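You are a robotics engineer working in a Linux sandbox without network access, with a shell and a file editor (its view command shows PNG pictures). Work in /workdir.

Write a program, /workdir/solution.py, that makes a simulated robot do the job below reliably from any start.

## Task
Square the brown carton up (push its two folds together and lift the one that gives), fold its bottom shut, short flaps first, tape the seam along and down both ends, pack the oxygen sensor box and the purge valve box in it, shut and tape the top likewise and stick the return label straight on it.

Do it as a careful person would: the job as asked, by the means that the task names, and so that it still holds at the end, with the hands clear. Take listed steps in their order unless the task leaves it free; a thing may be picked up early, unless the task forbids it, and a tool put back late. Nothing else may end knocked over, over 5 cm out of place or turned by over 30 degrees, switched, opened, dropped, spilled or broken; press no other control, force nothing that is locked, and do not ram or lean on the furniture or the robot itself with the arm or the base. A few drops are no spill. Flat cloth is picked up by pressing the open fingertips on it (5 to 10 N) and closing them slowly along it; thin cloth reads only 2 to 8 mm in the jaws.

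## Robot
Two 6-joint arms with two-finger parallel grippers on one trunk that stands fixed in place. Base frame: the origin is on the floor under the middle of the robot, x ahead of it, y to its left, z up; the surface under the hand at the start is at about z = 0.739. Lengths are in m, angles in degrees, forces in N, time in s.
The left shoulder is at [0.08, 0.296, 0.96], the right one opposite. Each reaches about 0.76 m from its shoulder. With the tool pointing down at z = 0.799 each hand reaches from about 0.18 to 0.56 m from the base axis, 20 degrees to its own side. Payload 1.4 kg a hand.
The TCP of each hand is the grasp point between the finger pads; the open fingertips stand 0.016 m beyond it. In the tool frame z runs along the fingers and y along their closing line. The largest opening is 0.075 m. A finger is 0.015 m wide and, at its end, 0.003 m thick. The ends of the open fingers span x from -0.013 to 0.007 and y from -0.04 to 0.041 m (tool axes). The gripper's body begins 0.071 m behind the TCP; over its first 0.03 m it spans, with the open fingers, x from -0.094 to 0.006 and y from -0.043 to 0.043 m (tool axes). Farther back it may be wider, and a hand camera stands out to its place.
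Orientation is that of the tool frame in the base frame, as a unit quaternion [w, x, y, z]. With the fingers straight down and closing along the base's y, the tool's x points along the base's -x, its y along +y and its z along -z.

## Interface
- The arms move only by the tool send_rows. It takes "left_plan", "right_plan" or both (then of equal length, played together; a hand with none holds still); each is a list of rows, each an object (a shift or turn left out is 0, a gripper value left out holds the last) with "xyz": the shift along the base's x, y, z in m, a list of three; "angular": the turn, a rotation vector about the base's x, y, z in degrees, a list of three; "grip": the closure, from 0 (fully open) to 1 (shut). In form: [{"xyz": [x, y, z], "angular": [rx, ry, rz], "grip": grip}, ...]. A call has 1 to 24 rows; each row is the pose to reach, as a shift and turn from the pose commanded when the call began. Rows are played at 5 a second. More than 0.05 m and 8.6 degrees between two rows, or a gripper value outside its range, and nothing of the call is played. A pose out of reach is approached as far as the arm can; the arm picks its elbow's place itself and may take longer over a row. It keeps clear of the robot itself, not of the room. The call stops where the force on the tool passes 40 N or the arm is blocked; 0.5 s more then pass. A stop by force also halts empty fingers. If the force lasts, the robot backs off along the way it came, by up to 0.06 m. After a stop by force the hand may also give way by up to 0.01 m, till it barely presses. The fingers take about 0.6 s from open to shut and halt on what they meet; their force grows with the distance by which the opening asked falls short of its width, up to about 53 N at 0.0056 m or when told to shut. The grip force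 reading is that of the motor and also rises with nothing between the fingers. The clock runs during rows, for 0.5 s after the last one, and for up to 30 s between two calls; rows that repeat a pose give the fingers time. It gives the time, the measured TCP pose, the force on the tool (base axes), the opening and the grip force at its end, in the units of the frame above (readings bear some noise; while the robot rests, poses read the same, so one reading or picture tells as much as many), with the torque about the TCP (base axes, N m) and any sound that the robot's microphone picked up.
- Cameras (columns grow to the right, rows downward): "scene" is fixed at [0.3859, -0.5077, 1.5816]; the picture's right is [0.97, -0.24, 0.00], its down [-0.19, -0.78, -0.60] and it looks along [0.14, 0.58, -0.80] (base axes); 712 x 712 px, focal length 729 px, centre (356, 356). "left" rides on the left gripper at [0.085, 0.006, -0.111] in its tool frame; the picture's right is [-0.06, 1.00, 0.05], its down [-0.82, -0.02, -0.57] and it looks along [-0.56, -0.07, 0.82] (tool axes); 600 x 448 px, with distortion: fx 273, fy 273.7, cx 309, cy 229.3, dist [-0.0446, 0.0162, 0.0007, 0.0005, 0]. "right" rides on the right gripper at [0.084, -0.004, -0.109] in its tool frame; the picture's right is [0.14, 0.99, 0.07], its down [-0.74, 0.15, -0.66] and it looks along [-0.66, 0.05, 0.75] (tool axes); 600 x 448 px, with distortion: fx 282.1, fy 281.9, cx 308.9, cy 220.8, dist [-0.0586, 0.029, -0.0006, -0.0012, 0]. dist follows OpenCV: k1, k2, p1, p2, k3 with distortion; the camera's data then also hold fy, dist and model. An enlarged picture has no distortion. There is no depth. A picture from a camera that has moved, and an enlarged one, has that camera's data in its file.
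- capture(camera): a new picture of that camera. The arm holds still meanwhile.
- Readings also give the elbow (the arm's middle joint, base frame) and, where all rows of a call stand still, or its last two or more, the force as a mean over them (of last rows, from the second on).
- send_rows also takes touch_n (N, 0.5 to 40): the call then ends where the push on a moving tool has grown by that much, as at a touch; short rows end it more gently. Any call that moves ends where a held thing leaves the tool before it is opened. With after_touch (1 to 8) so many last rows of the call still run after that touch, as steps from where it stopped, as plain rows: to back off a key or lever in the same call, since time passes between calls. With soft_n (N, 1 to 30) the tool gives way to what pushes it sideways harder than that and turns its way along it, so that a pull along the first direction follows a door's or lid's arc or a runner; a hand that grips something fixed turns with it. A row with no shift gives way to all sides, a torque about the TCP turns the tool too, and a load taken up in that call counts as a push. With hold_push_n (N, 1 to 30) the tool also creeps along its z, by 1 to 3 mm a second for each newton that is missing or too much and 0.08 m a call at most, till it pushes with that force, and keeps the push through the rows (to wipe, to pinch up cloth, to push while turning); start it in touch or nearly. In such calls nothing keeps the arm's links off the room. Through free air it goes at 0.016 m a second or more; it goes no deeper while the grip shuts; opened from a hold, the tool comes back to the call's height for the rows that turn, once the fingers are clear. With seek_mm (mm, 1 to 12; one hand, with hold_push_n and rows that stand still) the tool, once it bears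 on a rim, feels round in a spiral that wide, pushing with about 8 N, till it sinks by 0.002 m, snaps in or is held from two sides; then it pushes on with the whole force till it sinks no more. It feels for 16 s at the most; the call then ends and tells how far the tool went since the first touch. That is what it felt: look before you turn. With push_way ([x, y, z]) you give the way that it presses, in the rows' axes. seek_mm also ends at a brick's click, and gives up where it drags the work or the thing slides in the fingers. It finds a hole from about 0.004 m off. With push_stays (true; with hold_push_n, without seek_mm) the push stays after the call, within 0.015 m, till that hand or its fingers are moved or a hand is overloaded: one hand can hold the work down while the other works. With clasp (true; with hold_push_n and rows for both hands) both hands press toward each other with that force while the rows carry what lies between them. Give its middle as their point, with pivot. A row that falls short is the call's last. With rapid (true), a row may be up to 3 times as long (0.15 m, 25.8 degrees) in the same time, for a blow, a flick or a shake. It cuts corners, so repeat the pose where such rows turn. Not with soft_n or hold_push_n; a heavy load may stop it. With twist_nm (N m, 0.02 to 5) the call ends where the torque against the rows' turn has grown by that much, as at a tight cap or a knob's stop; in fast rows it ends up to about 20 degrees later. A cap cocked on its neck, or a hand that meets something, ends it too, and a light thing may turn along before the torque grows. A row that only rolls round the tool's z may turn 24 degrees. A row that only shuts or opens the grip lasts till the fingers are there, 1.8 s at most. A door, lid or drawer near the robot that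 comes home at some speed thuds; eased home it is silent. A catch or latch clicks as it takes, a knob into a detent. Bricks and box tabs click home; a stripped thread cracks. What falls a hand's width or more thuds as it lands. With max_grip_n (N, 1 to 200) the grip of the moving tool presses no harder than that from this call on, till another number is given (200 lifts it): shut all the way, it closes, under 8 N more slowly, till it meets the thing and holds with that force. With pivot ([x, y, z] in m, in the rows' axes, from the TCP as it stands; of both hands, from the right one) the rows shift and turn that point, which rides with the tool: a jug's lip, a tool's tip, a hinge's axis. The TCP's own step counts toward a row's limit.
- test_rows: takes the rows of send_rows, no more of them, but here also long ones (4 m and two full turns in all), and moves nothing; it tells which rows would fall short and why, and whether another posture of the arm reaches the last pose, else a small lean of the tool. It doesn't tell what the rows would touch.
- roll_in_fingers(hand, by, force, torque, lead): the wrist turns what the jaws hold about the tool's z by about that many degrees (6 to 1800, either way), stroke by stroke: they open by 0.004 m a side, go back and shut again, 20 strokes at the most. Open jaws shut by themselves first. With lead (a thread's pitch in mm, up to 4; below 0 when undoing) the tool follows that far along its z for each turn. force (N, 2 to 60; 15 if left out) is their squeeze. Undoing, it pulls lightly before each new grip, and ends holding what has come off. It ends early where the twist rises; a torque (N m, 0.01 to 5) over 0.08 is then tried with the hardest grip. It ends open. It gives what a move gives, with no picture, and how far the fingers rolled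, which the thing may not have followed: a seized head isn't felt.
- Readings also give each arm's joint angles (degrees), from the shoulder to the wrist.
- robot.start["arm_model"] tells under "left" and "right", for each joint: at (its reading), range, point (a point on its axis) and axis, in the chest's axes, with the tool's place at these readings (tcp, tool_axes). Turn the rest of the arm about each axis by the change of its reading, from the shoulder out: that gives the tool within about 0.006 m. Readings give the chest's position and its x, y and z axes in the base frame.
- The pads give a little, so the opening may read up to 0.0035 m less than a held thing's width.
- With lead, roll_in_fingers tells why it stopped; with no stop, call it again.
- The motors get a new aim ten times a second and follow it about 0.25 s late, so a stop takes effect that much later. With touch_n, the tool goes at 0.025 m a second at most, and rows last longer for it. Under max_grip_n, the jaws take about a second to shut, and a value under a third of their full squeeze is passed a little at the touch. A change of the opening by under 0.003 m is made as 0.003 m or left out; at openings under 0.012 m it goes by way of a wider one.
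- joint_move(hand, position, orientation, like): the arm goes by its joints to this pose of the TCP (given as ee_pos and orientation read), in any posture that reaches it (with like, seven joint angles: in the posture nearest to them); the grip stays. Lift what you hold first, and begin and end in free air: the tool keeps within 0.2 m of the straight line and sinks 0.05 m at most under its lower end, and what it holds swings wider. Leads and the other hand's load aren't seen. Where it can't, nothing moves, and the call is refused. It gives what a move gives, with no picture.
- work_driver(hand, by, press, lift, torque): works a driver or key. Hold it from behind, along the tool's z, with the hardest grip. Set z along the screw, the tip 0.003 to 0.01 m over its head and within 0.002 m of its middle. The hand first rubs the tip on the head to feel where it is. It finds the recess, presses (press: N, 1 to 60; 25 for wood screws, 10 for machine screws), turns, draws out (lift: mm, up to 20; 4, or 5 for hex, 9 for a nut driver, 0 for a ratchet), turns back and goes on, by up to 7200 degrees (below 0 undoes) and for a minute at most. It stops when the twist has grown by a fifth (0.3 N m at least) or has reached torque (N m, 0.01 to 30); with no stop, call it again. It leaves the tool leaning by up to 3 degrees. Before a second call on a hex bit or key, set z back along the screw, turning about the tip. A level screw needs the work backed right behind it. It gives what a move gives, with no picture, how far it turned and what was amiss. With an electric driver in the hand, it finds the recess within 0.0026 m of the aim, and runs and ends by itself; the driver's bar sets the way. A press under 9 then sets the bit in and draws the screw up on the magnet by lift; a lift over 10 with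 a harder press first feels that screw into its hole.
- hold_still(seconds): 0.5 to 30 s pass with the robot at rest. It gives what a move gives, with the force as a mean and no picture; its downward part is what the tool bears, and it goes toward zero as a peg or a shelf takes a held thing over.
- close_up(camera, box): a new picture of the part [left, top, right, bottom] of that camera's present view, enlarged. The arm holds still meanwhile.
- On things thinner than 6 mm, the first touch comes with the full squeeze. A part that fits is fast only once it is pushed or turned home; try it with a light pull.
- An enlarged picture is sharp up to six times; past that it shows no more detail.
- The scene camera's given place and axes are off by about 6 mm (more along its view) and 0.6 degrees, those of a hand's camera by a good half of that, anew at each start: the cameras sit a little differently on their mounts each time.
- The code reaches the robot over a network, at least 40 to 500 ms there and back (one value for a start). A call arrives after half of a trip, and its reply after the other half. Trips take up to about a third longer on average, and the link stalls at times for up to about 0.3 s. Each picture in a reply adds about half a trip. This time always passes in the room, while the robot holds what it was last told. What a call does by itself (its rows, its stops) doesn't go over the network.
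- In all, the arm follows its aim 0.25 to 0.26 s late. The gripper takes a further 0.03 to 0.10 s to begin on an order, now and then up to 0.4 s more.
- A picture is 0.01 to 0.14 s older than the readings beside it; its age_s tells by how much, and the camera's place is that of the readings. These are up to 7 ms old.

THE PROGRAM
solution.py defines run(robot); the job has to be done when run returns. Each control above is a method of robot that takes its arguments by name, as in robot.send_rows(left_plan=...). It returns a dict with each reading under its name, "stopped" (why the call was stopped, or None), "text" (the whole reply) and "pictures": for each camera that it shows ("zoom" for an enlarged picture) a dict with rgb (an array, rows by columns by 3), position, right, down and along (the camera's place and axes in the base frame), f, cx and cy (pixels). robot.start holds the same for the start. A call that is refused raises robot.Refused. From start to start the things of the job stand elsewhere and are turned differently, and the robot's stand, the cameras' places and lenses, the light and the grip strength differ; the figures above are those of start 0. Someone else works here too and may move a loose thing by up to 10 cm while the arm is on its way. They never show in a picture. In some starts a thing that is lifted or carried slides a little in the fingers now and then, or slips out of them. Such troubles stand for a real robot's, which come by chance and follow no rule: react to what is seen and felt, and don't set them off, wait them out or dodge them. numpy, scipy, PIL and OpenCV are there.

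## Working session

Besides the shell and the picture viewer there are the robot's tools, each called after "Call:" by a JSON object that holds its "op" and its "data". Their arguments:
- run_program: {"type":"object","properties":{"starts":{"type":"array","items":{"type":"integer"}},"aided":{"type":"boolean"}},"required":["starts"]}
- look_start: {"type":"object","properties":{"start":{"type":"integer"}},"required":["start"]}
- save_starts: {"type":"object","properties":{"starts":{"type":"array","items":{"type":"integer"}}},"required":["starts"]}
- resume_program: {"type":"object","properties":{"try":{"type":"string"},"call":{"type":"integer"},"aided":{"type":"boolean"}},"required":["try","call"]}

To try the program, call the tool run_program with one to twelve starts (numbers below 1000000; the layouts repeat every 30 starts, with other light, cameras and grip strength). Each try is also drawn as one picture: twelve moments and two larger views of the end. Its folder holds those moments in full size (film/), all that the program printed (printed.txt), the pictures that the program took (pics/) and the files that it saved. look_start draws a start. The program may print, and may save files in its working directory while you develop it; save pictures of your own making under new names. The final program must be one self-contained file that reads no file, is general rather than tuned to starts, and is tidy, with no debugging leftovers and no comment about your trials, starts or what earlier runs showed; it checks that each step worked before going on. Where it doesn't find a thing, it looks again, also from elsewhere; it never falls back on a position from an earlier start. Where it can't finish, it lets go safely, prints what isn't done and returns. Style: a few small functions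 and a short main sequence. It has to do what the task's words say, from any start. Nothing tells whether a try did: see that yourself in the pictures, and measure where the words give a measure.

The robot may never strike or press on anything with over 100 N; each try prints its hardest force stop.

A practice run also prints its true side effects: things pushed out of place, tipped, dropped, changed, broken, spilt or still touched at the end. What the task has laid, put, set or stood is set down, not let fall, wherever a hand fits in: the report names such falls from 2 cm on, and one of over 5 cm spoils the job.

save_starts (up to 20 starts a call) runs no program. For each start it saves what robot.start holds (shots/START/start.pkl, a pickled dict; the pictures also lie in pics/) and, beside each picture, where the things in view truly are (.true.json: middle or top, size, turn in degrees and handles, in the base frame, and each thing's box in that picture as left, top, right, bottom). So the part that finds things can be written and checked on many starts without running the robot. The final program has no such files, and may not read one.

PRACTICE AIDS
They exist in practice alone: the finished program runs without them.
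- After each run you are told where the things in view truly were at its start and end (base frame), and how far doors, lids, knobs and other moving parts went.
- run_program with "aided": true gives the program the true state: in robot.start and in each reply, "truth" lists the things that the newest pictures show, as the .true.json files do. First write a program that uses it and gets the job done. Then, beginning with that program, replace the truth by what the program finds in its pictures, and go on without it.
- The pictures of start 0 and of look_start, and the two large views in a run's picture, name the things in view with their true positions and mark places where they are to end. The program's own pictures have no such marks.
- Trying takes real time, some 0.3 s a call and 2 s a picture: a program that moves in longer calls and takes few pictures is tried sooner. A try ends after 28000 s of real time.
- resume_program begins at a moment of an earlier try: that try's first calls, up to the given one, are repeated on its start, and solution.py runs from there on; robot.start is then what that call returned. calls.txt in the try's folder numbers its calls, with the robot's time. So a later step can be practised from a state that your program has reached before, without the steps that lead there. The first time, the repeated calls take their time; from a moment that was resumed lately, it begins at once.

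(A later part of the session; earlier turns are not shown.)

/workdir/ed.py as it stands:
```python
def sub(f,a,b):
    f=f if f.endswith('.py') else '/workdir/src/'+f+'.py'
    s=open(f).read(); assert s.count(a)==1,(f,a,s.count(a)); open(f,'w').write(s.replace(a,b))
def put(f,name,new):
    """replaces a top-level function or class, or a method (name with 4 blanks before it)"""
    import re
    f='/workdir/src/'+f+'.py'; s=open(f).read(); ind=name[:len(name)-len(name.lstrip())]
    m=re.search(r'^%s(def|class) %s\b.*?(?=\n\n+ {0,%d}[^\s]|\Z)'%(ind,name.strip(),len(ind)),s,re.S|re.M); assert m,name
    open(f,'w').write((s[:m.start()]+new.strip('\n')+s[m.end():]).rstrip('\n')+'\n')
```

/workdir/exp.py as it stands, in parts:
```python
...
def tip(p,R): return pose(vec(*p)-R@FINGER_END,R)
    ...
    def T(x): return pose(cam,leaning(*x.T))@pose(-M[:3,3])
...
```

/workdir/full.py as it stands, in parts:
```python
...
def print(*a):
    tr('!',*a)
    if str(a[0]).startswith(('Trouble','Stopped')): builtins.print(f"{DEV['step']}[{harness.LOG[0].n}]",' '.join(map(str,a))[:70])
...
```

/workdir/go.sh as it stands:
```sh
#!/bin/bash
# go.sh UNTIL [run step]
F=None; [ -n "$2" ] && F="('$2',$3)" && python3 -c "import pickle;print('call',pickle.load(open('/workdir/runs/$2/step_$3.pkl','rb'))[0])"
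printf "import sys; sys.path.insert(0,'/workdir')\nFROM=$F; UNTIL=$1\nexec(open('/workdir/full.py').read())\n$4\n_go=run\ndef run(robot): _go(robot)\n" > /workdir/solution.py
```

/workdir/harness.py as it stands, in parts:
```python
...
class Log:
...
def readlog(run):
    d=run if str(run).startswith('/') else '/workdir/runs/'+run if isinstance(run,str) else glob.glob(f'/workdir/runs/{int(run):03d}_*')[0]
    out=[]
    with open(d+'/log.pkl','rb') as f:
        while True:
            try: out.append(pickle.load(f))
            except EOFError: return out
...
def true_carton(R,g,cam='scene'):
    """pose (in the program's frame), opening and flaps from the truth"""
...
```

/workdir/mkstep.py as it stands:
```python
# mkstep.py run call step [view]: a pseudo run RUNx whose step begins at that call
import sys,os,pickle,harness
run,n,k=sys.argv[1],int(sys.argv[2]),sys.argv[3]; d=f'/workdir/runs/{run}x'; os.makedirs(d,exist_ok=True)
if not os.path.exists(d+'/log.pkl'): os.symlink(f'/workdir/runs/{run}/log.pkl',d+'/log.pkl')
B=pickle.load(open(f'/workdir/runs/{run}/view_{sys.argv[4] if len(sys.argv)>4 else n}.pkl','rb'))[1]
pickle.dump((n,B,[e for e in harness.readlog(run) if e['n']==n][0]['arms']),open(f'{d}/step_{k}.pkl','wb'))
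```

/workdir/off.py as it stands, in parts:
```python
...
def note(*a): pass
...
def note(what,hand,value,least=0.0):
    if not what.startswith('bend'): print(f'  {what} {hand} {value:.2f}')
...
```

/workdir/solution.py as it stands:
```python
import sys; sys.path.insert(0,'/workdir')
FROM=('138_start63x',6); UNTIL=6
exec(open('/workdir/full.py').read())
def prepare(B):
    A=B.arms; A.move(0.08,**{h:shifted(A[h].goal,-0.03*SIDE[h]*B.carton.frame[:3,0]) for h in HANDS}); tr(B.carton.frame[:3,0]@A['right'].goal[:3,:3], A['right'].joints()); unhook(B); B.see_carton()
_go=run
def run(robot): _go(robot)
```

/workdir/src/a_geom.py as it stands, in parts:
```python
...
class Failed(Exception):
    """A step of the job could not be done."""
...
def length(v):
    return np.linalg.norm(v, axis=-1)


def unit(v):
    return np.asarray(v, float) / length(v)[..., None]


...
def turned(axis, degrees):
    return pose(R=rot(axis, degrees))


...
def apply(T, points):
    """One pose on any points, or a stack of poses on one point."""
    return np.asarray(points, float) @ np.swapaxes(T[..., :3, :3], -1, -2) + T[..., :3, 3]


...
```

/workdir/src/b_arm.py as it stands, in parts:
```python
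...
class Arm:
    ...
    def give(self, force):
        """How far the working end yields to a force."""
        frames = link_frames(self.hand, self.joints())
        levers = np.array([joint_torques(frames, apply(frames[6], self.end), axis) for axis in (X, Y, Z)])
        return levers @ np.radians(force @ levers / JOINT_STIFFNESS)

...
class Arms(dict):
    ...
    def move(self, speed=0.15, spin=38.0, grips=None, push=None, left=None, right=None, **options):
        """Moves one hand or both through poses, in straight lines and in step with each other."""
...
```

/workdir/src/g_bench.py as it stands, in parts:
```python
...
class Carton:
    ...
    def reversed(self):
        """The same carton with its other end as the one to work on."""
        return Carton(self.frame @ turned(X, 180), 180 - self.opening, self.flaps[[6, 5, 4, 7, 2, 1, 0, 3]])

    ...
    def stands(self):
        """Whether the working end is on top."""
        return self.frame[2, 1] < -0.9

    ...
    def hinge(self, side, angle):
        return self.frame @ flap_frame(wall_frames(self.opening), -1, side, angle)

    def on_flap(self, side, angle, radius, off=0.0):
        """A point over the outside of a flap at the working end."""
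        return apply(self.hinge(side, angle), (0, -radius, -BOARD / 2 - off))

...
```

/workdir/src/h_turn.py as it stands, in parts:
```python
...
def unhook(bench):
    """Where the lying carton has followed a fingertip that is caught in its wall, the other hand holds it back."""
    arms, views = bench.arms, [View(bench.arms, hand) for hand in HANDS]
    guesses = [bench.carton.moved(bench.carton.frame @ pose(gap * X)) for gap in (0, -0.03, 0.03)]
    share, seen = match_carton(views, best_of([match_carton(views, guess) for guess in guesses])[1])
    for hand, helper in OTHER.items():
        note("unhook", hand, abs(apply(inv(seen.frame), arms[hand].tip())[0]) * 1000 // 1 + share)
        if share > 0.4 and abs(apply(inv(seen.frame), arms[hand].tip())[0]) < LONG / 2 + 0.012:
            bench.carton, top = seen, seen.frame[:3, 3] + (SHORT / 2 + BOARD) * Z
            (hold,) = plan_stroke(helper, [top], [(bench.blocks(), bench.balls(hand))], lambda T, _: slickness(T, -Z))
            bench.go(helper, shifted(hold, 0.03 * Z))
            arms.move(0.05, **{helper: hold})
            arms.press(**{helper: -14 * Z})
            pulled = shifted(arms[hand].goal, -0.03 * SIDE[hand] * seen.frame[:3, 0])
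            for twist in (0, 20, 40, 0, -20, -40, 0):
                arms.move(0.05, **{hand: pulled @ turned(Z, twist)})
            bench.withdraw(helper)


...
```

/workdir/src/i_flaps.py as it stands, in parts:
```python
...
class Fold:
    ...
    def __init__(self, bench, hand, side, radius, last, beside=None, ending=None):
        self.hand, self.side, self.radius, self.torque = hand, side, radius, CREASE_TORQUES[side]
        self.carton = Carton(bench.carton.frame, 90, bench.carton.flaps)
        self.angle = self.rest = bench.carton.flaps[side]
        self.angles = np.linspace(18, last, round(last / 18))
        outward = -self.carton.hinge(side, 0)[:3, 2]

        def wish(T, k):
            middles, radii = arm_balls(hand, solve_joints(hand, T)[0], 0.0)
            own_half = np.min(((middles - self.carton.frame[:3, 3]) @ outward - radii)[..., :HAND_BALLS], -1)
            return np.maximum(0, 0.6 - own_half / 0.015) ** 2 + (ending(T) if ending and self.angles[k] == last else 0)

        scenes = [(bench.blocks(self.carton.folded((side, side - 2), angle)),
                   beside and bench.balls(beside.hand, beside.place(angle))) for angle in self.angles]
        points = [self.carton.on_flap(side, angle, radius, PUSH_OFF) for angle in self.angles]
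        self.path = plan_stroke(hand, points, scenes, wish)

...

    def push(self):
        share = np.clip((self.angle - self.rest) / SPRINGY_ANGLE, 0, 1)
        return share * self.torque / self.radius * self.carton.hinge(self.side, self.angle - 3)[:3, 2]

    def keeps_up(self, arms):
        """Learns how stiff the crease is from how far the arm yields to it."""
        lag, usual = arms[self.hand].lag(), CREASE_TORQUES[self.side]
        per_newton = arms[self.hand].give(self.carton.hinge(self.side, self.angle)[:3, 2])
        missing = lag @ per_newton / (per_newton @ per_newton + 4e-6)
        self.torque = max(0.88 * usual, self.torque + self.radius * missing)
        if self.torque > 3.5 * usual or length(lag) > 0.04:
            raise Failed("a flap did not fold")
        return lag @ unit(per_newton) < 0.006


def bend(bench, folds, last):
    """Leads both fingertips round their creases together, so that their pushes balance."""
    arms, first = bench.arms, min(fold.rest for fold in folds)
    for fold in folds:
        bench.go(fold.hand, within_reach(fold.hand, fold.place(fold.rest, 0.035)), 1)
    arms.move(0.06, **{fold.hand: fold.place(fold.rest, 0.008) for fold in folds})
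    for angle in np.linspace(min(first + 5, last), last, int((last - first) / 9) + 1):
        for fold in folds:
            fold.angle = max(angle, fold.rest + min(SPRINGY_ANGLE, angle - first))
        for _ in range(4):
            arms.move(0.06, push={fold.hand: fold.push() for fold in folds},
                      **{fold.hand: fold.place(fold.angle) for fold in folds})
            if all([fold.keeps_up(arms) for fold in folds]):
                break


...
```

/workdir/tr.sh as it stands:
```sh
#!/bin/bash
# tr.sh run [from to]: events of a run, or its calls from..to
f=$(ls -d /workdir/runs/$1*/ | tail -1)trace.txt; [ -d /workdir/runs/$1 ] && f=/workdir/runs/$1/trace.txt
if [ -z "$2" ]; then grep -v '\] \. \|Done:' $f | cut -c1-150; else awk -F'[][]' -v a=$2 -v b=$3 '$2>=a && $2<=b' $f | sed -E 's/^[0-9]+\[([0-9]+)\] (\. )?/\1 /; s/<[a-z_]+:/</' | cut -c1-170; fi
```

Call:
{"op": "resume_program", "data": {"try": "138_start63", "call": 343, "aided": true}}

```text
start 63: the program ran to its end; ended at 855 s after 26 calls; force stops 0; side effects: none; picture: runs/143_start63/film.png
truly, at the start (base frame, m): brown carton middle [0.403, -0.101, 0.739], turned -103.0 degrees; oxygen sensor box middle [0.353, 0.163, 0.755], turned -123.0 degrees; brown carton inside top [0.359, -0.091, 0.826], turned -103.0 degrees; purge valve box middle [0.474, 0.072, 0.758], turned -15.0 degrees; return label middle [0.609, -0.046, 0.812], turned -111.0 degrees; brown carton left bottom flap middle [0.323, -0.046, 0.746], turned to 0.0 degrees (shut 90.0, open 0.0); brown carton back bottom flap middle [0.274, -0.246, 0.749], turned to 0.0 degrees (shut 90.0, open 0.0); brown carton front bottom flap middle [0.311, -0.08, 0.739], turned to 0.0 degrees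 (shut 90.0, open 0.0); brown carton left wall middle [0.41, -0.066, 0.746], turned to 2.0 degrees (shut 90.0, open 0.0); brown carton back wall middle [0.365, -0.266, 0.749], turned to 178.0 degrees (shut 90.0, open 0.0); brown carton right bottom flap middle [0.27, -0.281, 0.742], turned to -0.0 degrees (shut 90.0, open 0.0); brown carton right wall middle [0.357, -0.301, 0.742], turned to 2.0 degrees (shut 90.0, open 0.0); brown carton left top flap middle [0.498, -0.086, 0.746], turned to 0.0 degrees (shut 90.0, open 0.0); brown carton back top flap middle [0.457, -0.287, 0.749], turned to 0.0 degrees (shut 90.0, open 0.0); brown carton front top flap middle [0.494, -0.121, 0.739], turned to 0.0 degrees (shut 90.0, open 0.0); brown carton right top flap middle [0.445, -0.32, 0.742], turned to -0.0 degrees (shut 90.0, open 0.0)
truly, at the end (base frame, m): brown carton middle [0.442, -0.153, 0.913], turned -39.0 degrees; oxygen sensor box middle [0.353, 0.163, 0.755], turned -123.0 degrees; purge valve box middle [0.464, 0.215, 0.758], turned -51.0 degrees; return label middle [0.609, -0.046, 0.812], turned -111.0 degrees; brown carton front top flap middle [0.383, -0.226, 0.912], turned to 0.4 degrees (shut 90.0, open 0.0); brown carton right top flap middle [0.482, -0.3, 0.826], turned to 1.3 degrees (shut 90.0, open 0.0); brown carton left top flap middle [0.293, -0.148, 0.826], turned to -0.0 degrees (shut 90.0, open 0.0); brown carton back top flap middle [0.387, -0.229, 0.74], turned to 1.1 degrees (shut 90.0, open 0.0); brown carton right wall middle [0.539, -0.231, 0.826], turned to 88.3 degrees (shut 90.0, open 0.0); brown carton front bottom flap middle [0.474, -0.113, 0.869], turned to 90.4 degrees (shut 90.0, open 0.0); brown carton left wall middle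 [0.349, -0.078, 0.826], turned to 88.3 degrees (shut 90.0, open 0.0); brown carton left bottom flap middle [0.409, -0.071, 0.827], turned to 95.3 degrees (shut 90.0, open 0.0); brown carton back wall middle [0.446, -0.156, 0.739], turned to 91.7 degrees (shut 90.0, open 0.0); brown carton back bottom flap middle [0.477, -0.116, 0.782], turned to 90.4 degrees (shut 90.0, open 0.0); red tape gun middle [0.337, -0.714, 0.766], turned 15.0 degrees
truly, parts that move: brown carton left bottom flap turns from 90 (shut) to 0 (open) degrees: 0 at the start, 0 to 95.4 on the way, 95.3 at the end; brown carton back bottom flap turns from 90 (shut) to 0 (open) degrees: 0 at the start, 0 to 90.4 on the way, 90.4 at the end; brown carton front bottom flap turns from 90 (shut) to 0 (open) degrees: 0 at the start, 0 to 90.4 on the way, 90.4 at the end; brown carton left wall turns from 90 (shut) to 0 (open) degrees: 2 at the start, 2 to 88.4 on the way, 88.3 at the end; brown carton back wall turns from 90 (shut) to 0 (open) degrees: 178 at the start, 91.6 to 178 on the way, 91.7 at the end; brown carton right bottom flap turns from 90 (shut) to 0 (open) degrees: -0 at the start, -0 to -0 on the way, -0 at the end; brown carton right wall turns from 90 (shut) to 0 (open) degrees: 2 at the start, 2 to 88.4 on the way, 88.3 at the end; brown carton left top flap turns from 90 (shut) to 0 (open) degrees: 0 at the start, 0 to 0 on the way, -0 at the end
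calls 369 59 s real
```

```bash
cd /workdir && head -24 runs/143_start63/trace.txt
```

```text
0[344] .  off -2 -44 1, 0 0 10 op 92 fl 1 0 0 0 | 2 -1 1 F 1 -2 -1 ; -2 0 0 F -5 3 1 
0[344] [ 0.063  0.703 -0.709] [-13.88   65.234  63.238  83.018 -65.006  81.871]
0[346] note unhook left 174.6949152542373
0[346] note unhook right 126.69491525423729
0[347] . go:144<unhook:24 off 3 -4 1, 0 0 -1 op 92 fl 1 0 0 0 | 0 12 -2 F -5 7 -3 ; -1 0 0 F -2 3 2 
0[348] . go:144<unhook:24 off 3 -4 1, 0 0 -1 op 92 fl 1 0 0 0 | 0 1 -2 F -4 6 -3 ; -1 0 0 F -4 2 0 
0[349] . unhook:25 off 3 -4 1, 0 0 -1 op 92 fl 1 0 0 0 | 1 -1 2 F 3 -5 1 ; -1 0 0 F -5 2 1 
0[350] . unhook:26 off 3 -4 0, 0 0 -1 op 92 fl 1 0 0 0 | 0 0 0 F 0 0 16 ; -2 0 0 F -2 2 0 
0[351] . unhook:29 off 10 -11 0, 0 0 2 op 92 fl 1 1 0 0 | 6 -7 0 F 2 -2 11 ; -13 14 -1 F -9 6 3 
0[352] . unhook:29 off 10 -11 0, 0 0 2 op 92 fl 1 2 0 0 | 6 -7 0 F 2 -2 13 ; -5 0 -4 F 4 -3 -2 
0[353] . unhook:29 off 10 -11 0, 0 0 2 op 92 fl 1 8 0 0 | 6 -7 0 F 1 -1 13 ; 0 -3 -6 F 3 -2 -1 
0[354] . unhook:29 off 10 -11 0, 0 0 2 op 92 fl 1 1 0 0 | 6 -7 0 F 1 -1 13 ; 0 -3 1 F 1 -1 0 
0[355] . unhook:29 off 10 -11 0, 0 0 2 op 92 fl 1 1 0 0 | 6 -7 0 F 1 0 14 ; 2 -3 0 F -7 4 0 
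0[356] . unhook:29 off 10 -11 0, 0 0 2 op 92 fl 1 1 0 0 | 6 -7 0 F 1 -1 12 ; 0 -1 -1 F -7 4 1 
0[357] . unhook:29 off 10 -11 0, 0 0 2 op 92 fl 1 1 0 0 | 6 -7 0 F 1 0 13 ; -1 -1 0 F 6 -2 0 
0[358] . withdraw:153<unhook:30 off 9 -11 0, 0 0 2 op 92 fl 1 1 0 0 | 3 -1 2 F 5 -6 2 ; -1 -1 -1 F 3 -2 -1 
0[359] . withdraw:154<unhook:30 off 9 -11 0, 0 0 2 op 92 fl 1 1 0 0 | 0 1 2 F -1 3 -2 ; -1 -1 -1 F 4 -2 0 
0[360] . go:144<withdraw:155 off 9 -11 0, 0 0 2 op 92 fl 1 1 0 0 | 41 -93 -66 F 0 0 -2 ; -1 -1 -1 F 5 -2 -1 
0[361] . go:144<withdraw:155 off 9 -11 0, 0 0 2 op 92 fl 1 1 0 0 | 1 0 0 F 1 0 2 ; -1 -1 -1 F 4 -1 -1 
0[362] . go:144<turn_to:170 off 9 -11 0, 0 0 2 op 92 fl 1 1 0 0 | 43 61 -1 F -1 4 -2 ; -1 -1 -1 F 4 -2 -1 
0[363] . go:144<turn_to:170 off 9 -11 0, 0 0 2 op 92 fl 1 1 0 0 | 1 -3 -1 F -2 5 -3 ; -1 -1 -1 F 4 -3 -1 
0[364] . go:144<turn_to:170 off 9 -11 0, 0 0 2 op 92 fl 1 1 0 0 | 0 -3 0 F -1 4 -2 ; 1 -2 0 F 3 -2 0 
0[366] seen 0.73 off 0 -2 0, 0 0 0 op 92 fl 1 1 0 0 / 93 fl 0 0 0 0
0[367] . go:144<withdraw:155 off 0 -2 0, 0 0 0 op 92 fl 1 1 0 0 | 28 -32 1 F 3 -1 2 ; 1 -2 0 F 2 -1 0 
```

```bash
cd /workdir && python3 - <<'E'
from ed import *
sub('h_turn','''            for twist in (0, 20, 40, 0, -20, -40, 0):
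                arms.move(0.05, **{hand: pulled @ turned(Z, twist)})
''','''            arms.move(0.05, **{hand: [pulled @ turned(Z, twist) for twist in (0, 25, -25, 0)]})
''')
E
rm -r runs/138_start63x; ./tr.sh 138_start61 168 226 | cut -c1-150
```

```text
168 go:144<170 off 2 -1 -1, 0 0 0 op 90 fl 0 95 0 96 | 1 -2 1 F 1 -2 2 ; 48 -32 7 F 2 -2 1 
169 go:144<170 off 2 -1 -1, 0 0 0 op 90 fl 0 95 0 96 | 1 -2 1 F 1 -3 1 ; -1 1 1 F 2 -2 1 
172 go:144<170 off 2 -1 -1, 0 0 0 op 90 fl 0 95 0 96 | -2 1 1 F -1 0 1 ; -1 1 1 F 1 -2 1 
173 go:144<170 off 2 -1 -1, 0 0 0 op 90 fl 0 95 0 96 | -2 1 0 F -2 1 -1 ; 0 -1 0 F -4 1 -1 
175 seen 0.79 off 2 -1 -1, 0 0 0 op 90 fl 0 95 0 96 / 90 fl 0 96 4 100
175 ! Done: folding the bottom's short flaps
175 STEP shutting and taping the bottom
176 go:144<155 off 2 -1 -1, 0 0 0 op 90 fl 0 95 0 96 | -2 1 0 F -2 2 -2 ; 2 5 -1 F 3 0 2 
177 go:144<155 off 2 -1 -1, 0 0 0 op 90 fl 0 95 0 96 | -2 1 0 F -1 1 0 ; 1 0 -1 F 1 -1 0 
177 cost plan_crease [-0.74  0.85  0.03] 0.70
178 go:144<51 off 2 -1 -1, 0 0 0 op 90 fl 0 95 0 96 | 1 -1 2 F -4 4 -3 ; 1 0 -1 F 1 0 -1 
179 crease:52<150 off 2 -1 -1, 0 0 0 op 90 fl 0 95 0 96 | 1 0 0 F 2 -3 1 ; 1 0 -1 F 0 0 0 
180 <genexpr>:53<53 off 4 1 -1, 0 0 -1 op 90 fl 0 95 4 96 | 1 0 -1 F 3 -3 1 ; 1 0 -1 F 1 0 -1 
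181 crease:55<150 off 4 2 1, 1 -1 -1 op 90 fl 0 95 2 96 | -1 1 1 F -5 4 -2 ; 1 0 -1 F 0 1 0 
182 crease:56<150 off 2 0 -1, 0 0 -2 op 90 fl 0 95 39 96 | -1 -2 -1 F 2 -2 5 ; 1 0 -1 F 0 0 0 
183 crease:59<150 off 2 0 -1, 0 0 -2 op 90 fl 0 95 39 96 | -1 -2 -1 F 1 -2 4 ; 1 0 -1 F 1 -1 0 
184 crease:60<150 off 1 2 0, 0 0 -1 op 89 fl 0 95 20 96 | -3 0 -1 F -4 3 -2 ; 1 0 -1 F 1 0 0 
185 crease:62<150 off 2 2 -1, 0 0 -1 op 89 fl 0 95 20 96 | -2 0 -1 F -2 4 -1 ; 1 0 -1 F 1 0 1 
186 crease:63<150 off 2 2 -1, 0 0 -1 op 89 fl 0 95 20 96 | -1 0 0 F -4 5 -3 ; 1 0 -1 F 0 1 0 
187 go:144<170 off 1 2 -1, 0 0 0 op 89 fl 0 95 20 96 | 0 0 -2 F 1 -2 2 ; 1 0 -1 F 1 1 0 
188 go:144<170 off 1 2 -1, 0 0 0 op 89 fl 0 95 20 96 | 0 0 -2 F 2 -3 0 ; -1 0 -1 F -2 1 0 
190 seen 0.72 off 2 0 -1, 0 0 0 op 89 fl 0 95 20 96 / 89 fl -4 96 20 100
191 go:144<155 off 2 0 -1, 0 0 0 op 89 fl 0 95 20 96 | 0 0 -2 F 1 -3 1 ; 0 0 1 F -1 0 -2 
191 cost plan_crease [ 0.72 -0.4  -0.02] 1.17
192 go:144<51 off 2 0 -1, 0 0 0 op 89 fl 0 95 20 96 | 0 -1 1 F -4 6 -4 ; 0 0 1 F -1 -1 -1 
193 crease:52<150 off 2 0 -1, 0 0 0 op 89 fl 0 95 20 96 | 1 -1 1 F 3 -5 3 ; 0 0 1 F -1 0 -1 
194 <genexpr>:53<53 off 3 -1 0, 0 0 -1 op 88 fl -3 95 20 96 | 0 -1 -1 F 2 -4 1 ; 0 0 1 F 0 1 -2 
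195 crease:55<150 off 4 -1 0, 0 0 -1 op 88 fl -3 95 20 96 | -2 1 0 F -4 5 -1 ; 0 0 1 F -1 0 0 
196 crease:56<150 off 7 2 -1, 0 0 1 op 88 fl 40 95 20 96 | 1 2 0 F 0 0 6 ; 0 0 1 F 0 0 0 
197 crease:59<150 off 7 2 -1, 0 0 1 op 88 fl 40 95 20 96 | 1 2 0 F 0 0 6 ; 0 0 1 F 0 0 -1 
198 crease:60<150 off 6 -1 -1, 0 0 0 op 88 fl 20 95 20 96 | 1 1 0 F -1 1 0 ; 0 0 1 F -1 0 -1 
199 crease:62<150 off 6 -1 -1, 0 0 0 op 88 fl 20 95 20 96 | 1 1 0 F 0 0 -2 ; 0 0 1 F 1 0 -1 
200 crease:63<150 off 6 -1 -1, 0 0 0 op 88 fl 20 95 20 96 | 1 0 1 F -6 4 -5 ; 0 0 1 F 0 -1 -1 
201 go:144<170 off 5 1 -1, 0 0 0 op 88 fl 20 95 20 96 | -1 2 -2 F 1 -3 2 ; 0 0 1 F 0 0 0 
202 go:144<170 off 5 1 -1, 0 0 0 op 88 fl 20 95 20 96 | -1 2 -2 F 1 -2 2 ; 0 0 -1 F 1 -2 1 
204 seen 0.76 off 2 0 -1, 0 0 0 op 88 fl 20 95 20 96 / 88 fl 20 96 24 100
205 go:144<113 off 2 0 -1, 0 0 0 op 88 fl 20 95 20 96 | 0 1 1 F -6 3 -2 ; 0 -1 -1 F 1 -1 1 
206 go:144<113 off 2 0 -1, 0 0 0 op 88 fl 20 95 20 96 | 1 1 1 F -3 1 -1 ; 0 0 1 F 3 -2 1 
207 bend:114<161 off 2 0 -1, 0 0 0 op 88 fl 20 95 20 96 | 0 0 2 F 7 -4 3 ; -2 0 -1 F -4 -1 -1 
208 bend:119<161 off -3 -4 -1, 0 0 0 op 88 fl 22 95 22 96 | -1 0 0 F 9 -3 3 ; -1 -1 -1 F -3 -1 0 
209 bend:119<161 off -3 -4 -1, 0 0 0 op 88 fl 31 95 30 96 | 0 1 -2 F 6 1 3 ; -1 0 -1 F -2 -3 1 
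210 bend:119<161 off -3 -4 -1, 0 0 0 op 88 fl 39 95 39 96 | 3 2 -4 F 9 -1 4 ; -1 -1 -1 F -8 -4 3 
211 bend:119<161 off -3 -4 -1, 0 0 0 op 88 fl 48 95 42 96 | 5 5 -3 F 0 4 2 ; -2 -1 -1 F -5 -4 5 
212 bend:119<161 off -3 -4 -1, 0 0 0 op 88 fl 60 95 48 96 | 12 8 -3 F 6 1 5 ; -1 -1 -3 F -4 -3 8 
213 bend:119<161 off -6 -6 -1, 0 0 0 op 88 fl 73 95 50 96 | 18 10 1 F 8 2 6 ; -2 -2 -5 F -2 -2 7 
214 bend:119<161 off -8 -8 -1, 0 0 0 op 88 fl 74 95 50 96 | 16 10 -1 F 2 6 5 ; -2 -2 -5 F -2 -3 7 
215 bend:119<161 off -35 -27 -1, 0 0 2 op 88 fl 90 95 26 96 | 11 16 -16 F 3 0 4 ; -6 -2 -12 F -2 -1 5 
216 bend:119<161 off -38 -29 -1, 0 0 2 op 88 fl 90 95 26 96 | 9 15 -6 F 6 1 8 ; -6 -3 -7 F -2 -3 8 
217 fold_long_flaps:163<241 off -36 -28 -1, 0 0 2 op 88 fl 90 95 26 96 | 13 18 -5 F 6 1 7 ; -5 -2 -6 F -1 -2 10 
218 fold_long_flaps:164<241 off -44 -35 -1, 0 0 2 op 88 fl 90 95 26 96 | 29 32 -5 F 8 2 6 ; -6 -2 -9 F -2 -2 8 
219 fold_long_flaps:165<241 off -58 -50 -1, 0 0 2 op 88 fl 82 95 28 96 | 16 16 -5 F 6 0 9 ; -3 0 -3 F 0 -1 1 
220 fold_long_flaps:166<241 off -62 -55 -1, 0 0 2 op 88 fl 51 95 27 96 | 12 12 -5 F 3 0 10 ; 0 2 3 F 2 2 -2 
221 fold_long_flaps:167<241 off -62 -55 -1, 0 0 2 op 88 fl 51 95 27 96 | 7 12 -9 F 2 1 20 ; 0 2 3 F -1 1 -1 
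222 go:144<170 off -63 -56 -1, 0 0 2 op 88 fl 52 95 27 96 | 6 11 -10 F 2 0 20 ; 0 1 -3 F -3 1 -2 
223 go:144<170 off -63 -56 -1, 0 0 2 op 88 fl 52 95 27 96 | 6 11 -10 F 2 1 20 ; 0 0 -1 F -2 1 -1 
224 ! Trouble: the hand does not hold both long flaps down
225 let_go:35 off -60 -55 -1, 0 0 2 op 88 fl 52 95 27 96 | 8 3 5 F 0 0 1 ; 0 -2 0 F 1 0 1 
226 let_go:43 off -60 -55 -1, 0 0 2 op 88 fl 52 95 27 96 | 7 2 5 F -1 1 1 ; 0 -1 0 F 0 0 0 
```

```bash
cd /workdir && cat > tmp/pen.py <<'E'
exec(open('/workdir/off.py').read())
import sys,re,glob
def bends(run):
    class R: pass
    R.truth={}
    calls={int(m.group(2)):(int(m.group(1)),m.group(3)) for l in open(f'/workdir/runs/{run}/trace.txt') for m in [re.match(r'(\d+)\[(\d+)\] \. bend:\d+<fold_(\w+?)_',l)] if m}
    out=[];last=-9
    for l in harness.readlog(run):
        r=l['reply']; harness.Log.note(R,r); R.mem=l['mem']
        if l['n'] in calls:
            step,kind=calls[l['n']]
            c=Carton(*harness.true_carton(R,globals(),None))
            if not c.stands(): c=c.reversed()
            if l['n']>last+1: out.append(dict(run=run,n=l['n'],step=step,kind=kind,left=[],right=[]))
            last=l['n']
            for h in HANDS:
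                arm=Arm.__new__(Arm); arm.__dict__.update(l['arms'][h]); arm.note(r)
                if not out[-1][h]:
                    sides=(0,2) if kind=='long' else (1,3)
                    out[-1][h+'side']=min(sides,key=lambda s:length(c.on_flap(s,c.flaps[s],0.06)-arm.tip()))
                s=out[-1][h+'side']; H=c.hinge(s,c.flaps[s]); T=inv(H)@arm.at()
                out[-1][h].append([c.flaps[s],*(1000*apply(T,FINGER_END)),*T[2,:3],length(arm.push)])
    return out
if __name__=='__main__':
  for b in bends(sys.argv[1]):
    if b['kind']==sys.argv[2]:
        print(b['n'],b['step']); 
        for row in b[sys.argv[3]]: print('   ',np.round(row[:4]).astype(int),np.round(row[4:],2))
E
python3 tmp/pen.py 138_start61 long left
```

```text
207 5
    [ 20   5 -70  -4] [ 0.47 -0.7   0.53  0.  ]
    [ 22   4 -66  -2] [ 0.49 -0.67  0.56  1.02]
    [ 30   5 -62  -2] [ 0.55 -0.55  0.62  2.88]
    [ 39   4 -59  -2] [ 0.6  -0.43  0.67  4.64]
    [ 42   5 -57  -1] [ 0.63 -0.38  0.68  5.68]
    [ 48   3 -50  -2] [ 0.65 -0.31  0.69  5.82]
    [ 50   1 -43  -2] [ 0.67 -0.3   0.68  6.34]
    [ 50   2 -41  -1] [ 0.67 -0.3   0.68  7.18]
    [26  6 -3  0] [ 0.5  -0.66  0.56  7.71]
    [26  7 -3  1] [ 0.49 -0.66  0.56  6.14]
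264 5
    [ 26   5 -69  -5] [ 0.51 -0.63  0.59  0.  ]
    [ 27   5 -65  -3] [ 0.52 -0.6   0.6   1.02]
    [ 35   5 -61  -2] [ 0.58 -0.48  0.66  2.82]
    [ 40   6 -51  -2] [ 0.61 -0.41  0.68  4.42]
    [ 41   6 -39  -2] [ 0.61 -0.41  0.68  5.2 ]
    [ 34   5 -22  -2] [ 0.56 -0.54  0.62  5.2 ]
    [26  6 -2 -1] [ 0.48 -0.65  0.58  5.2 ]
    [26  6 -2  0] [ 0.48 -0.65  0.58  5.2 ]
319 5
    [ 26   4 -69  -6] [ 0.51 -0.63  0.59  0.  ]
    [ 27   4 -66  -3] [ 0.52 -0.61  0.6   1.02]
    [ 35   7 -63  -3] [ 0.58 -0.48  0.66  2.93]
    [ 43   7 -58  -2] [ 0.62 -0.36  0.7   4.63]
    [ 50   7 -57  -2] [ 0.65 -0.25  0.72  5.2 ]
    [ 58   7 -57  -2] [ 0.67 -0.12  0.74  5.2 ]
    [ 69   7 -56  -2] [0.67 0.08 0.74 5.5 ]
    [ 84   5 -58  -3] [0.64 0.33 0.69 5.84]
565 10
    [ 16  -5 -68  -6] [ 0.44 -0.75  0.5   0.  ]
    [ 19  -5 -65  -3] [ 0.46 -0.72  0.52  1.02]
    [ 30  -5 -65  -2] [ 0.55 -0.57  0.61  2.94]
    [ 39  -4 -64  -2] [ 0.6  -0.43  0.67  4.85]
    [ 45  -3 -63  -2] [ 0.63 -0.33  0.7   6.07]
    [ 51  -3 -63  -2] [ 0.66 -0.24  0.72  5.91]
    [ 60  -4 -62  -2] [ 0.67 -0.09  0.73  5.73]
    [ 70  -4 -62  -2] [0.68 0.09 0.73 5.62]
    [ 76  -4 -62  -2] [0.67 0.18 0.72 5.3 ]
    [ 88  -4 -65  -3] [0.63 0.39 0.67 5.35]
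```

```bash
cd /workdir && cat > tmp/pen2.py <<'E'
exec(open('/workdir/tmp/pen.py').read().split("if __name__")[0])
import os
for d in sorted(glob.glob('/workdir/runs/13[3-8]_start*')):
    run=os.path.basename(d)
    try: B=bends(run)
    except Exception as e: continue
    if B: print(run,' | '.join(f"{b['kind'][0]} "+' '.join('%d-%d'%(-max(r[2] for r in b[h][1:]),-min(r[2] for r in b[h][1:])) for h in HANDS) for b in B))
E
python3 tmp/pen2.py
```

```text
137_start30 s 59-61 59-61 | l 59-66 52-54 | s 58-61 58-61 | l 60-64 51-53
137_start32 s 59-62 58-60 | l 64-67 51-54 | s 57-59 58-63 | l 61-66 51-54
137_start37 s 60-61 56-59 | l 54-65 55-56 | s 59-61 57-61 | l 61-66 52-53
137_start38 s 55-60 59-61 | l 60-71 51-55 | s 54-59 59-61 | l 61-66 51-53
137_start41 s 56-61 57-61 | l 56-64 54-55 | s 58-60 59-62 | l 61-66 53-54
137_start44 s 58-60 56-61 | l 58-66 50-53 | s 58-64 59-62 | l 62-66 49-51
137_start47 s 59-62 56-59 | l 56-65 52-55 | s 59-61 58-61 | l 61-68 51-52
137_start60 s 59-62 57-61 | l 61-65 52-54 | s 55-61 58-61 | l 63-68 51-54
138_start61 s 55-62 58-63 | l 2-66 55-95 | l 2-64 56-99 | l 56-65 54-57 | s 58-64 57-59 | l 62-65 54-56
138_start63 s 59-63 58-59 | l 57-63 51-53
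138_start64 s 56-60 60-61 | l 58-65 52-55 | s 56-60 59-62 | l 61-66 52-56 | l 65-71 48-53
138_start65 s 56-60 59-62 | l 60-65 54-54 | s 60-62 57-63 | l 61-66 51-53
138_start69 s 56-60 59-62 | l 59-68 53-55 | s 59-62 57-60 | l 65-68 52-56
138_start70 s 57-60 59-61 | l 58-66 51-53 | s 56-60 59-62 | l 64-67 54-55
138_start71 s 57-59 61-63 | l 56-66 54-55 | s 57-61 58-61 | l 63-67 53-55
138_start73 s 58-61 58-61 | l 56-64 54-55 | s 59-62 59-61 | l 62-65 53-55
```

```bash
cd /workdir && python3 - <<'E'
from ed import *
sub('i_flaps','''        self.hand, self.side, self.radius, self.torque = hand, side, radius, CREASE_TORQUES[side]
''','''        self.hand, self.side, self.radius, self.torque, self.drag = hand, side, radius, CREASE_TORQUES[side], 0.0
''')
sub('i_flaps','''    def push(self):
        share = np.clip((self.angle - self.rest) / SPRINGY_ANGLE, 0, 1)
        return share * self.torque / self.radius * self.carton.hinge(self.side, self.angle - 3)[:3, 2]
''','''    def push(self, drag=0.0):
        share = np.clip((self.angle - self.rest) / SPRINGY_ANGLE, 0, 1)
        return share * self.carton.hinge(self.side, self.angle - 3)[:3, :3] @ (0, drag, self.torque / self.radius)
''')
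sub('i_flaps','''        """Learns how stiff the crease is from how far the arm yields to it."""
        lag, usual = arms[self.hand].lag(), CREASE_TORQUES[self.side]
        per_newton = arms[self.hand].give(self.carton.hinge(self.side, self.angle)[:3, 2])
        missing = lag @ per_newton / (per_newton @ per_newton + 4e-6)
        self.torque = max(0.88 * usual, self.torque + self.radius * missing)
        if self.torque > 3.5 * usual or length(lag) > 0.04:
            raise Failed("a flap did not fold")
        return lag @ unit(per_newton) < 0.006
''','''        """Learns from how far the arm yields how stiff the crease is, and what keeps the finger from sliding to it."""
        lag, usual = arms[self.hand].lag(), CREASE_TORQUES[self.side]
        to_crease, inward = self.carton.hinge(self.side, self.angle)[:3, 1:3].T
        per_newton = np.array([arms[self.hand].give(way) for way in (to_crease, inward)])
        missing = np.linalg.solve(per_newton @ per_newton.T + np.diag((12e-6, 4e-6)), per_newton @ lag)
        self.drag = np.clip(self.drag + missing[0], -3, 0)
        self.torque = max(0.88 * usual, self.torque + self.radius * missing[1])
        if self.torque > 3.5 * usual or length(lag) > 0.04:
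            raise Failed("a flap did not fold")
        return lag @ unit(per_newton[1]) < 0.006 and lag @ to_crease > -0.009
''')
sub('i_flaps','''push={fold.hand: fold.push() for fold in folds},''','''push={fold.hand: fold.push(fold.drag) for fold in folds},''')
E
python3 mkstep.py 138_start61 204 5 204 && ./go.sh 5 138_start61x 5 "def prepare(B):\n    fold_long_flaps(B); raise Failed('end')"
```

```text
call 204
```

Call:
{"op": "resume_program", "data": {"try": "138_start61", "call": 204, "aided": true}}

```text
start 61: the program ran to its end; ended at 583 s after 19 calls; force stops 0; side effects: ship carton back bottom is still touched; ship carton front bottom is still touched; picture: runs/144_start61/film.png
truly, at the start (base frame, m): brown carton middle [0.448, -0.204, 0.736], turned -108.0 degrees; oxygen sensor box middle [0.381, 0.157, 0.751], turned 94.0 degrees; brown carton inside top [0.405, -0.19, 0.822], turned -108.0 degrees; purge valve box middle [0.447, 0.035, 0.754], turned 77.0 degrees; return label middle [0.584, 0.048, 0.809], turned -129.0 degrees; brown carton front bottom flap middle [0.359, -0.175, 0.736], turned to 0.0 degrees (shut 90.0, open 0.0); brown carton left bottom flap middle [0.373, -0.143, 0.742], turned to 0.0 degrees (shut 90.0, open 0.0); brown carton left wall middle [0.459, -0.17, 0.742], turned to 2.0 degrees (shut 90.0, open 0.0); brown carton back bottom flap middle [0.307, -0.337, 0.745], turned to 0.0 degrees (shut 90.0, open 0.0); brown carton back wall middle [0.397, -0.365, 0.745], turned to 178.0 degrees (shut 90.0, open 0.0); brown carton left top flap middle [0.544, -0.197, 0.742], turned to 0.0 degrees (shut 90.0, open 0.0); brown carton front top flap middle [0.537, -0.232, 0.736], turned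 to 0.0 degrees (shut 90.0, open 0.0); brown carton back top flap middle [0.486, -0.394, 0.745], turned to 0.0 degrees (shut 90.0, open 0.0); leaflet middle [0.689, -0.309, 0.866], turned -103.0 degrees; label feeder middle [0.604, 0.032, 0.771], turned -129.0 degrees; red tape gun middle [0.388, -0.58, 0.763], turned 33.0 degrees
truly, at the end (base frame, m): brown carton middle [0.37, -0.159, 0.87], turned -52.0 degrees; oxygen sensor box middle [0.417, 0.201, 0.751], turned 170.0 degrees; brown carton inside top [0.439, -0.106, 0.915], turned -52.0 degrees; purge valve box middle [0.475, 0.272, 0.754], turned 169.0 degrees; return label middle [0.584, 0.048, 0.809], turned -129.0 degrees; brown carton front bottom flap middle [0.405, -0.133, 0.921], turned to 90.4 degrees (shut 90.0, open 0.0); brown carton back bottom flap middle [0.477, -0.084, 0.921], turned to 90.4 degrees (shut 90.0, open 0.0); brown carton left bottom flap middle [0.391, -0.047, 0.912], turned to 96.1 degrees (shut 90.0, open 0.0); brown carton right bottom flap middle [0.491, -0.17, 0.913], turned to 95.0 degrees (shut 90.0, open 0.0); brown carton back wall middle [0.511, -0.058, 0.87], turned to 92.3 degrees (shut 90.0, open 0.0); brown carton left wall middle [0.366, -0.012, 0.87], turned to 87.7 degrees (shut 90.0, open 0.0); brown carton right wall middle [0.516, -0.205, 0.87], turned to 87.7 degrees (shut 90.0, open 0.0); brown carton back top flap middle [0.51, -0.059, 0.776], turned to 2.5 degrees (shut 90.0, open 0.0); brown carton front top flap middle [0.371, -0.159, 0.776], turned to 0.0 degrees (shut 90.0, open 0.0); brown carton left top flap middle [0.366, -0.012, 0.78], turned to -0.0 degrees (shut 90.0, open 0.0); brown carton right top flap middle [0.516, -0.205, 0.78], turned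 to 0.0 degrees (shut 90.0, open 0.0)
truly, parts that move: brown carton front bottom flap turns from 90 (shut) to 0 (open) degrees: 0 at the start, -3 to 90.4 on the way, 90.4 at the end; brown carton left bottom flap turns from 90 (shut) to 0 (open) degrees: 0 at the start, 0 to 159.9 on the way, 96.1 at the end; brown carton left wall turns from 90 (shut) to 0 (open) degrees: 2 at the start, 2 to 135 on the way, 87.7 at the end; brown carton back bottom flap turns from 90 (shut) to 0 (open) degrees: 0 at the start, -4.4 to 90.4 on the way, 90.4 at the end; brown carton back wall turns from 90 (shut) to 0 (open) degrees: 178 at the start, 45 to 178 on the way, 92.3 at the end; brown carton left top flap turns from 90 (shut) to 0 (open) degrees: 0 at the start, 0 to 0 on the way, -0 at the end; brown carton front top flap turns from 90 (shut) to 0 (open) degrees: 0 at the start, 0 to 3.2 on the way, 0 at the end; brown carton back top flap turns from 90 (shut) to 0 (open) degrees: 0 at the start, 0 to 2.5 on the way, 2.5 at the end
Traceback (most recent call last):
  File "<string>", line 78, in run
  File "solution.py", line 5, in prepare
    fold_long_flaps(B); raise Failed('end')
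                        ^^^^^^^^^^^^^^^^^^^
<run_path>.Failed: end

calls 223 36 s real
```

```bash
cd /workdir && head -22 runs/144_start61/trace.txt; python3 tmp/pen.py 144_start61 long left
```

```text
0[205] . go:144<bend:115 off 4 1 -1, 0 0 0 op 88 fl 20 95 20 96 | 2 0 -1 F 2 -1 1 ; 0 0 -1 F 2 -1 2 
0[206] . go:144<bend:115 off 4 1 -1, 0 0 0 op 88 fl 20 95 20 96 | 2 1 -1 F -2 1 -1 ; 0 0 1 F 1 -2 1 
0[207] . bend:116<fold_long_flaps:163 off 4 1 -1, 0 0 0 op 88 fl 20 95 20 96 | 0 -1 2 F 4 -2 2 ; -2 0 -1 F -2 0 0 
0[208] . bend:121<fold_long_flaps:163 off -1 -3 -1, 0 0 1 op 88 fl 22 95 21 96 | -2 -1 -1 F 8 -3 3 ; 0 0 0 F -1 -2 1 
0[209] . bend:121<fold_long_flaps:163 off -1 -3 -1, 0 0 1 op 88 fl 30 95 29 96 | -1 0 -1 F 2 2 0 ; 0 -1 -1 F -5 -3 2 
0[210] . bend:121<fold_long_flaps:163 off 0 -3 -1, 0 0 1 op 88 fl 38 95 38 96 | 2 2 -2 F 3 2 2 ; 0 -1 -1 F -5 -3 4 
0[211] . bend:121<fold_long_flaps:163 off 0 -3 -1, 0 0 1 op 88 fl 47 95 46 96 | 3 2 -1 F 8 2 6 ; -1 -1 0 F -4 -5 4 
0[212] . bend:121<fold_long_flaps:163 off 0 -3 -1, 0 0 1 op 88 fl 57 95 55 96 | 3 2 0 F 8 0 6 ; 0 0 0 F -4 -2 6 
0[213] . bend:121<fold_long_flaps:163 off -1 -4 -1, 0 0 1 op 88 fl 68 95 68 96 | 1 1 -2 F 6 0 6 ; 0 0 -2 F -1 -2 8 
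0[214] . bend:121<fold_long_flaps:163 off -1 -4 -1, 0 0 0 op 88 fl 80 95 77 96 | 1 1 -1 F 5 0 5 ; -1 -1 -3 F -3 -2 6 
0[215] . bend:121<fold_long_flaps:163 off -1 -4 -1, 0 0 1 op 88 fl 90 95 88 96 | -8 -2 -1 F 5 -1 6 ; -1 -1 -4 F 0 -1 6 
0[216] . fold_long_flaps:165 off -1 -4 -1, 0 0 1 op 88 fl 90 95 90 96 | -7 0 -4 F 2 -1 6 ; -1 -1 -4 F 0 0 7 
0[217] . fold_long_flaps:166 off 1 -2 -1, 0 0 1 op 88 fl 90 95 90 96 | -5 0 -2 F 2 -1 6 ; -1 -1 -4 F 1 1 6 
0[218] . fold_long_flaps:167 off 1 -2 -1, 0 0 1 op 88 fl 90 95 90 96 | -6 -1 -4 F 2 -3 10 ; 0 -1 -3 F 0 -1 1 
0[219] . fold_long_flaps:168 off 1 -2 -1, 0 0 1 op 88 fl 90 95 90 96 | -5 -1 -4 F 1 -2 9 ; -2 0 -1 F 0 1 -2 
0[220] . fold_long_flaps:169 off 1 -2 -1, 0 0 1 op 88 fl 90 95 90 96 | -9 1 -8 F 0 0 21 ; -2 0 -1 F 1 2 -2 
0[221] . go:144<turn_to:170 off 1 -2 -1, 0 0 1 op 88 fl 90 95 90 96 | -9 1 -8 F 0 0 21 ; 0 0 -2 F -2 0 0 
0[222] . go:144<turn_to:170 off 1 -2 -1, 0 0 1 op 88 fl 90 95 90 96 | -9 1 -9 F -1 0 22 ; 0 0 0 F -3 2 -2 
0[223] ! Traceback (most recent call last):
  File "<string>", line 78, in run
  File "solution.py", line 5, in prepare
    fold_long_flaps(B); raise Failed('end')
207 0
    [ 20   5 -71  -5] [ 0.42 -0.72  0.55  0.  ]
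    [ 21   6 -66  -3] [ 0.43 -0.69  0.58  1.02]
    [ 29   6 -65  -2] [ 0.5  -0.59  0.63  2.76]
    [ 38   5 -63  -2] [ 0.57 -0.48  0.67  4.42]
    [ 46   5 -62  -2] [ 0.62 -0.35  0.7   5.5 ]
    [ 55   5 -62  -3] [ 0.66 -0.19  0.72  5.68]
    [ 68   5 -62  -3] [0.69 0.02 0.73 5.94]
    [ 77   5 -61  -4] [0.69 0.19 0.7  5.83]
    [ 88   9 -71  -4] [0.65 0.38 0.66 5.79]
```

```bash
cd /workdir && python3 - <<'E'
from ed import *
sub('i_flaps','''    def push(self, drag=0.0):
        share = np.clip((self.angle - self.rest) / SPRINGY_ANGLE, 0, 1)
        return share * self.carton.hinge(self.side, self.angle - 3)[:3, :3] @ (0, drag, self.torque / self.radius)
''','''    def push(self):
        share, steep = np.clip(((self.angle - self.rest) / SPRINGY_ANGLE, (90 - self.angle) / 30), 0, 1)
        force = 0, steep * self.drag, self.torque / self.radius
        return share * self.carton.hinge(self.side, self.angle - 3)[:3, :3] @ force
''')
sub('i_flaps','''< 0.006 and lag @ to_crease > -0.009''','''< 0.006 and (lag @ to_crease > -0.009 or self.angle > 75)''')
sub('i_flaps','''fold.push(fold.drag)''','''fold.push()''')
E
rm -r runs/138_start61x; python3 mkstep.py 138_start61 261 5 261 2>&1 | tail -1; grep -n "^5\[26[0-3]\]" runs/138_start61/trace.txt | cut -c1-100
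```

```text
242:5[261] seen 0.78 off 2 0 -1, 0 0 0 op 88 fl 51 95 26 96 / 88 fl 52 90 28 95
243:5[262] . go:144<bend:113 off 2 0 -1, 0 0 0 op 88 fl 51 95 26 96 | 1 0 2 F -2 2 -1 ; 0 -1 -2 F 1 
244:5[263] . go:144<bend:113 off 2 0 -1, 0 0 0 op 88 fl 51 95 26 96 | 1 0 2 F -5 1 -2 ; 0 0 1 F 3 0 
```

```bash
cd /workdir && grep -n "self.drag" src/i_flaps.py && ./go.sh 5 138_start61x 5 "def prepare(B):\n    fold_long_flaps(B)"
```

```text
73:        self.hand, self.side, self.radius, self.torque, self.drag = hand, side, radius, CREASE_TORQUES[side], 0.0
96:        force = 0, steep * self.drag, self.torque / self.radius
105:        self.drag = np.clip(self.drag + missing[0], -3, 0)
call 261
```

Call:
{"op": "resume_program", "data": {"try": "138_start61", "call": 261, "aided": true}}

```text
start 61: the program ran to its end; ended at 774 s after 18 calls; force stops 0; side effects: ship carton back is still touched; ship carton back bottom is still touched; picture: runs/145_start61/film.png
truly, at the start (base frame, m): brown carton middle [0.448, -0.204, 0.736], turned -108.0 degrees; oxygen sensor box middle [0.381, 0.157, 0.751], turned 94.0 degrees; brown carton inside top [0.405, -0.19, 0.822], turned -108.0 degrees; purge valve box middle [0.447, 0.035, 0.754], turned 77.0 degrees; return label middle [0.584, 0.048, 0.809], turned -129.0 degrees; brown carton front bottom flap middle [0.359, -0.175, 0.736], turned to 0.0 degrees (shut 90.0, open 0.0); brown carton left bottom flap middle [0.373, -0.143, 0.742], turned to 0.0 degrees (shut 90.0, open 0.0); brown carton left wall middle [0.459, -0.17, 0.742], turned to 2.0 degrees (shut 90.0, open 0.0); brown carton back bottom flap middle [0.307, -0.337, 0.745], turned to 0.0 degrees (shut 90.0, open 0.0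); brown carton back wall middle [0.397, -0.365, 0.745], turned to 178.0 degrees (shut 90.0, open 0.0); brown carton left top flap middle [0.544, -0.197, 0.742], turned to 0.0 degrees (shut 90.0, open 0.0); brown carton front top flap middle [0.537, -0.232, 0.736], turned to 0.0 degrees (shut 90.0, open 0.0); brown carton back top flap middle [0.486, -0.394, 0.745], turned to 0.0 degrees (shut 90.0, open 0.0); leaflet middle [0.689, -0.309, 0.866], turned -103.0 degrees; label feeder middle [0.604, 0.032, 0.771], turned -129.0 degrees; red tape gun middle [0.388, -0.58, 0.763], turned 33.0 degrees
truly, at the end (base frame, m): brown carton middle [0.306, -0.216, 0.87], turned -49.0 degrees; oxygen sensor box middle [0.417, 0.201, 0.751], turned 170.0 degrees; brown carton inside top [0.372, -0.159, 0.915], turned -49.0 degrees; purge valve box middle [0.475, 0.272, 0.754], turned 169.0 degrees; return label middle [0.584, 0.048, 0.809], turned -129.0 degrees; brown carton back bottom flap middle [0.428, -0.119, 0.959], turned to 25.6 degrees (shut 90.0, open 0.0); brown carton back wall middle [0.442, -0.107, 0.87], turned to 92.2 degrees (shut 90.0, open 0.0); brown carton left bottom flap middle [0.321, -0.103, 0.912], turned to 96.1 degrees (shut 90.0, open 0.0); brown carton right bottom flap middle [0.427, -0.22, 0.913], turned to 94.9 degrees (shut 90.0, open 0.0); brown carton front bottom flap middle [0.332, -0.193, 0.947], turned to 52.8 degrees (shut 90.0, open 0.0); brown carton back top flap middle [0.446, -0.103, 0.776], turned to -7.8 degrees (shut 90.0, open 0.0); brown carton right wall middle [0.454, -0.253, 0.87], turned to 87.8 degrees (shut 90.0, open 0.0); brown carton left wall middle [0.294, -0.069, 0.87], turned to 87.8 degrees (shut 90.0, open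 0.0); brown carton left top flap middle [0.294, -0.069, 0.78], turned to -0.0 degrees (shut 90.0, open 0.0); brown carton right top flap middle [0.453, -0.254, 0.78], turned to 0.0 degrees (shut 90.0, open 0.0); brown carton front top flap middle [0.308, -0.214, 0.776], turned to 4.2 degrees (shut 90.0, open 0.0)
truly, parts that move: brown carton front bottom flap turns from 90 (shut) to 0 (open) degrees: 0 at the start, 0 to 90.4 on the way, 52.8 at the end; brown carton left bottom flap turns from 90 (shut) to 0 (open) degrees: 0 at the start, 0 to 96.1 on the way, 96.1 at the end; brown carton left wall turns from 90 (shut) to 0 (open) degrees: 2 at the start, 2 to 88.5 on the way, 87.8 at the end; brown carton back bottom flap turns from 90 (shut) to 0 (open) degrees: 0 at the start, 0 to 49.8 on the way, 25.6 at the end; brown carton back wall turns from 90 (shut) to 0 (open) degrees: 178 at the start, 91.5 to 178 on the way, 92.2 at the end; brown carton left top flap turns from 90 (shut) to 0 (open) degrees: 0 at the start, 0 to 0 on the way, -0 at the end; brown carton front top flap turns from 90 (shut) to 0 (open) degrees: 0 at the start, 0 to 8.7 on the way, 4.2 at the end; brown carton back top flap turns from 90 (shut) to 0 (open) degrees: 0 at the start, -9.5 to 1.3 on the way, -7.8 at the end
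ing>", line 78, in run
  File "solution.py", line 5, in prepare
    fold_long_flaps(B)
    ~~~~~~~~~~~~~~~^^^
  File "/workdir/src/i_flaps.py", line 175, in fold_long_flaps
    raise Failed("the hand does not hold both long flaps down")
<run_path>.Failed: the hand does not hold both long flaps down

calls 279 46 s real
```

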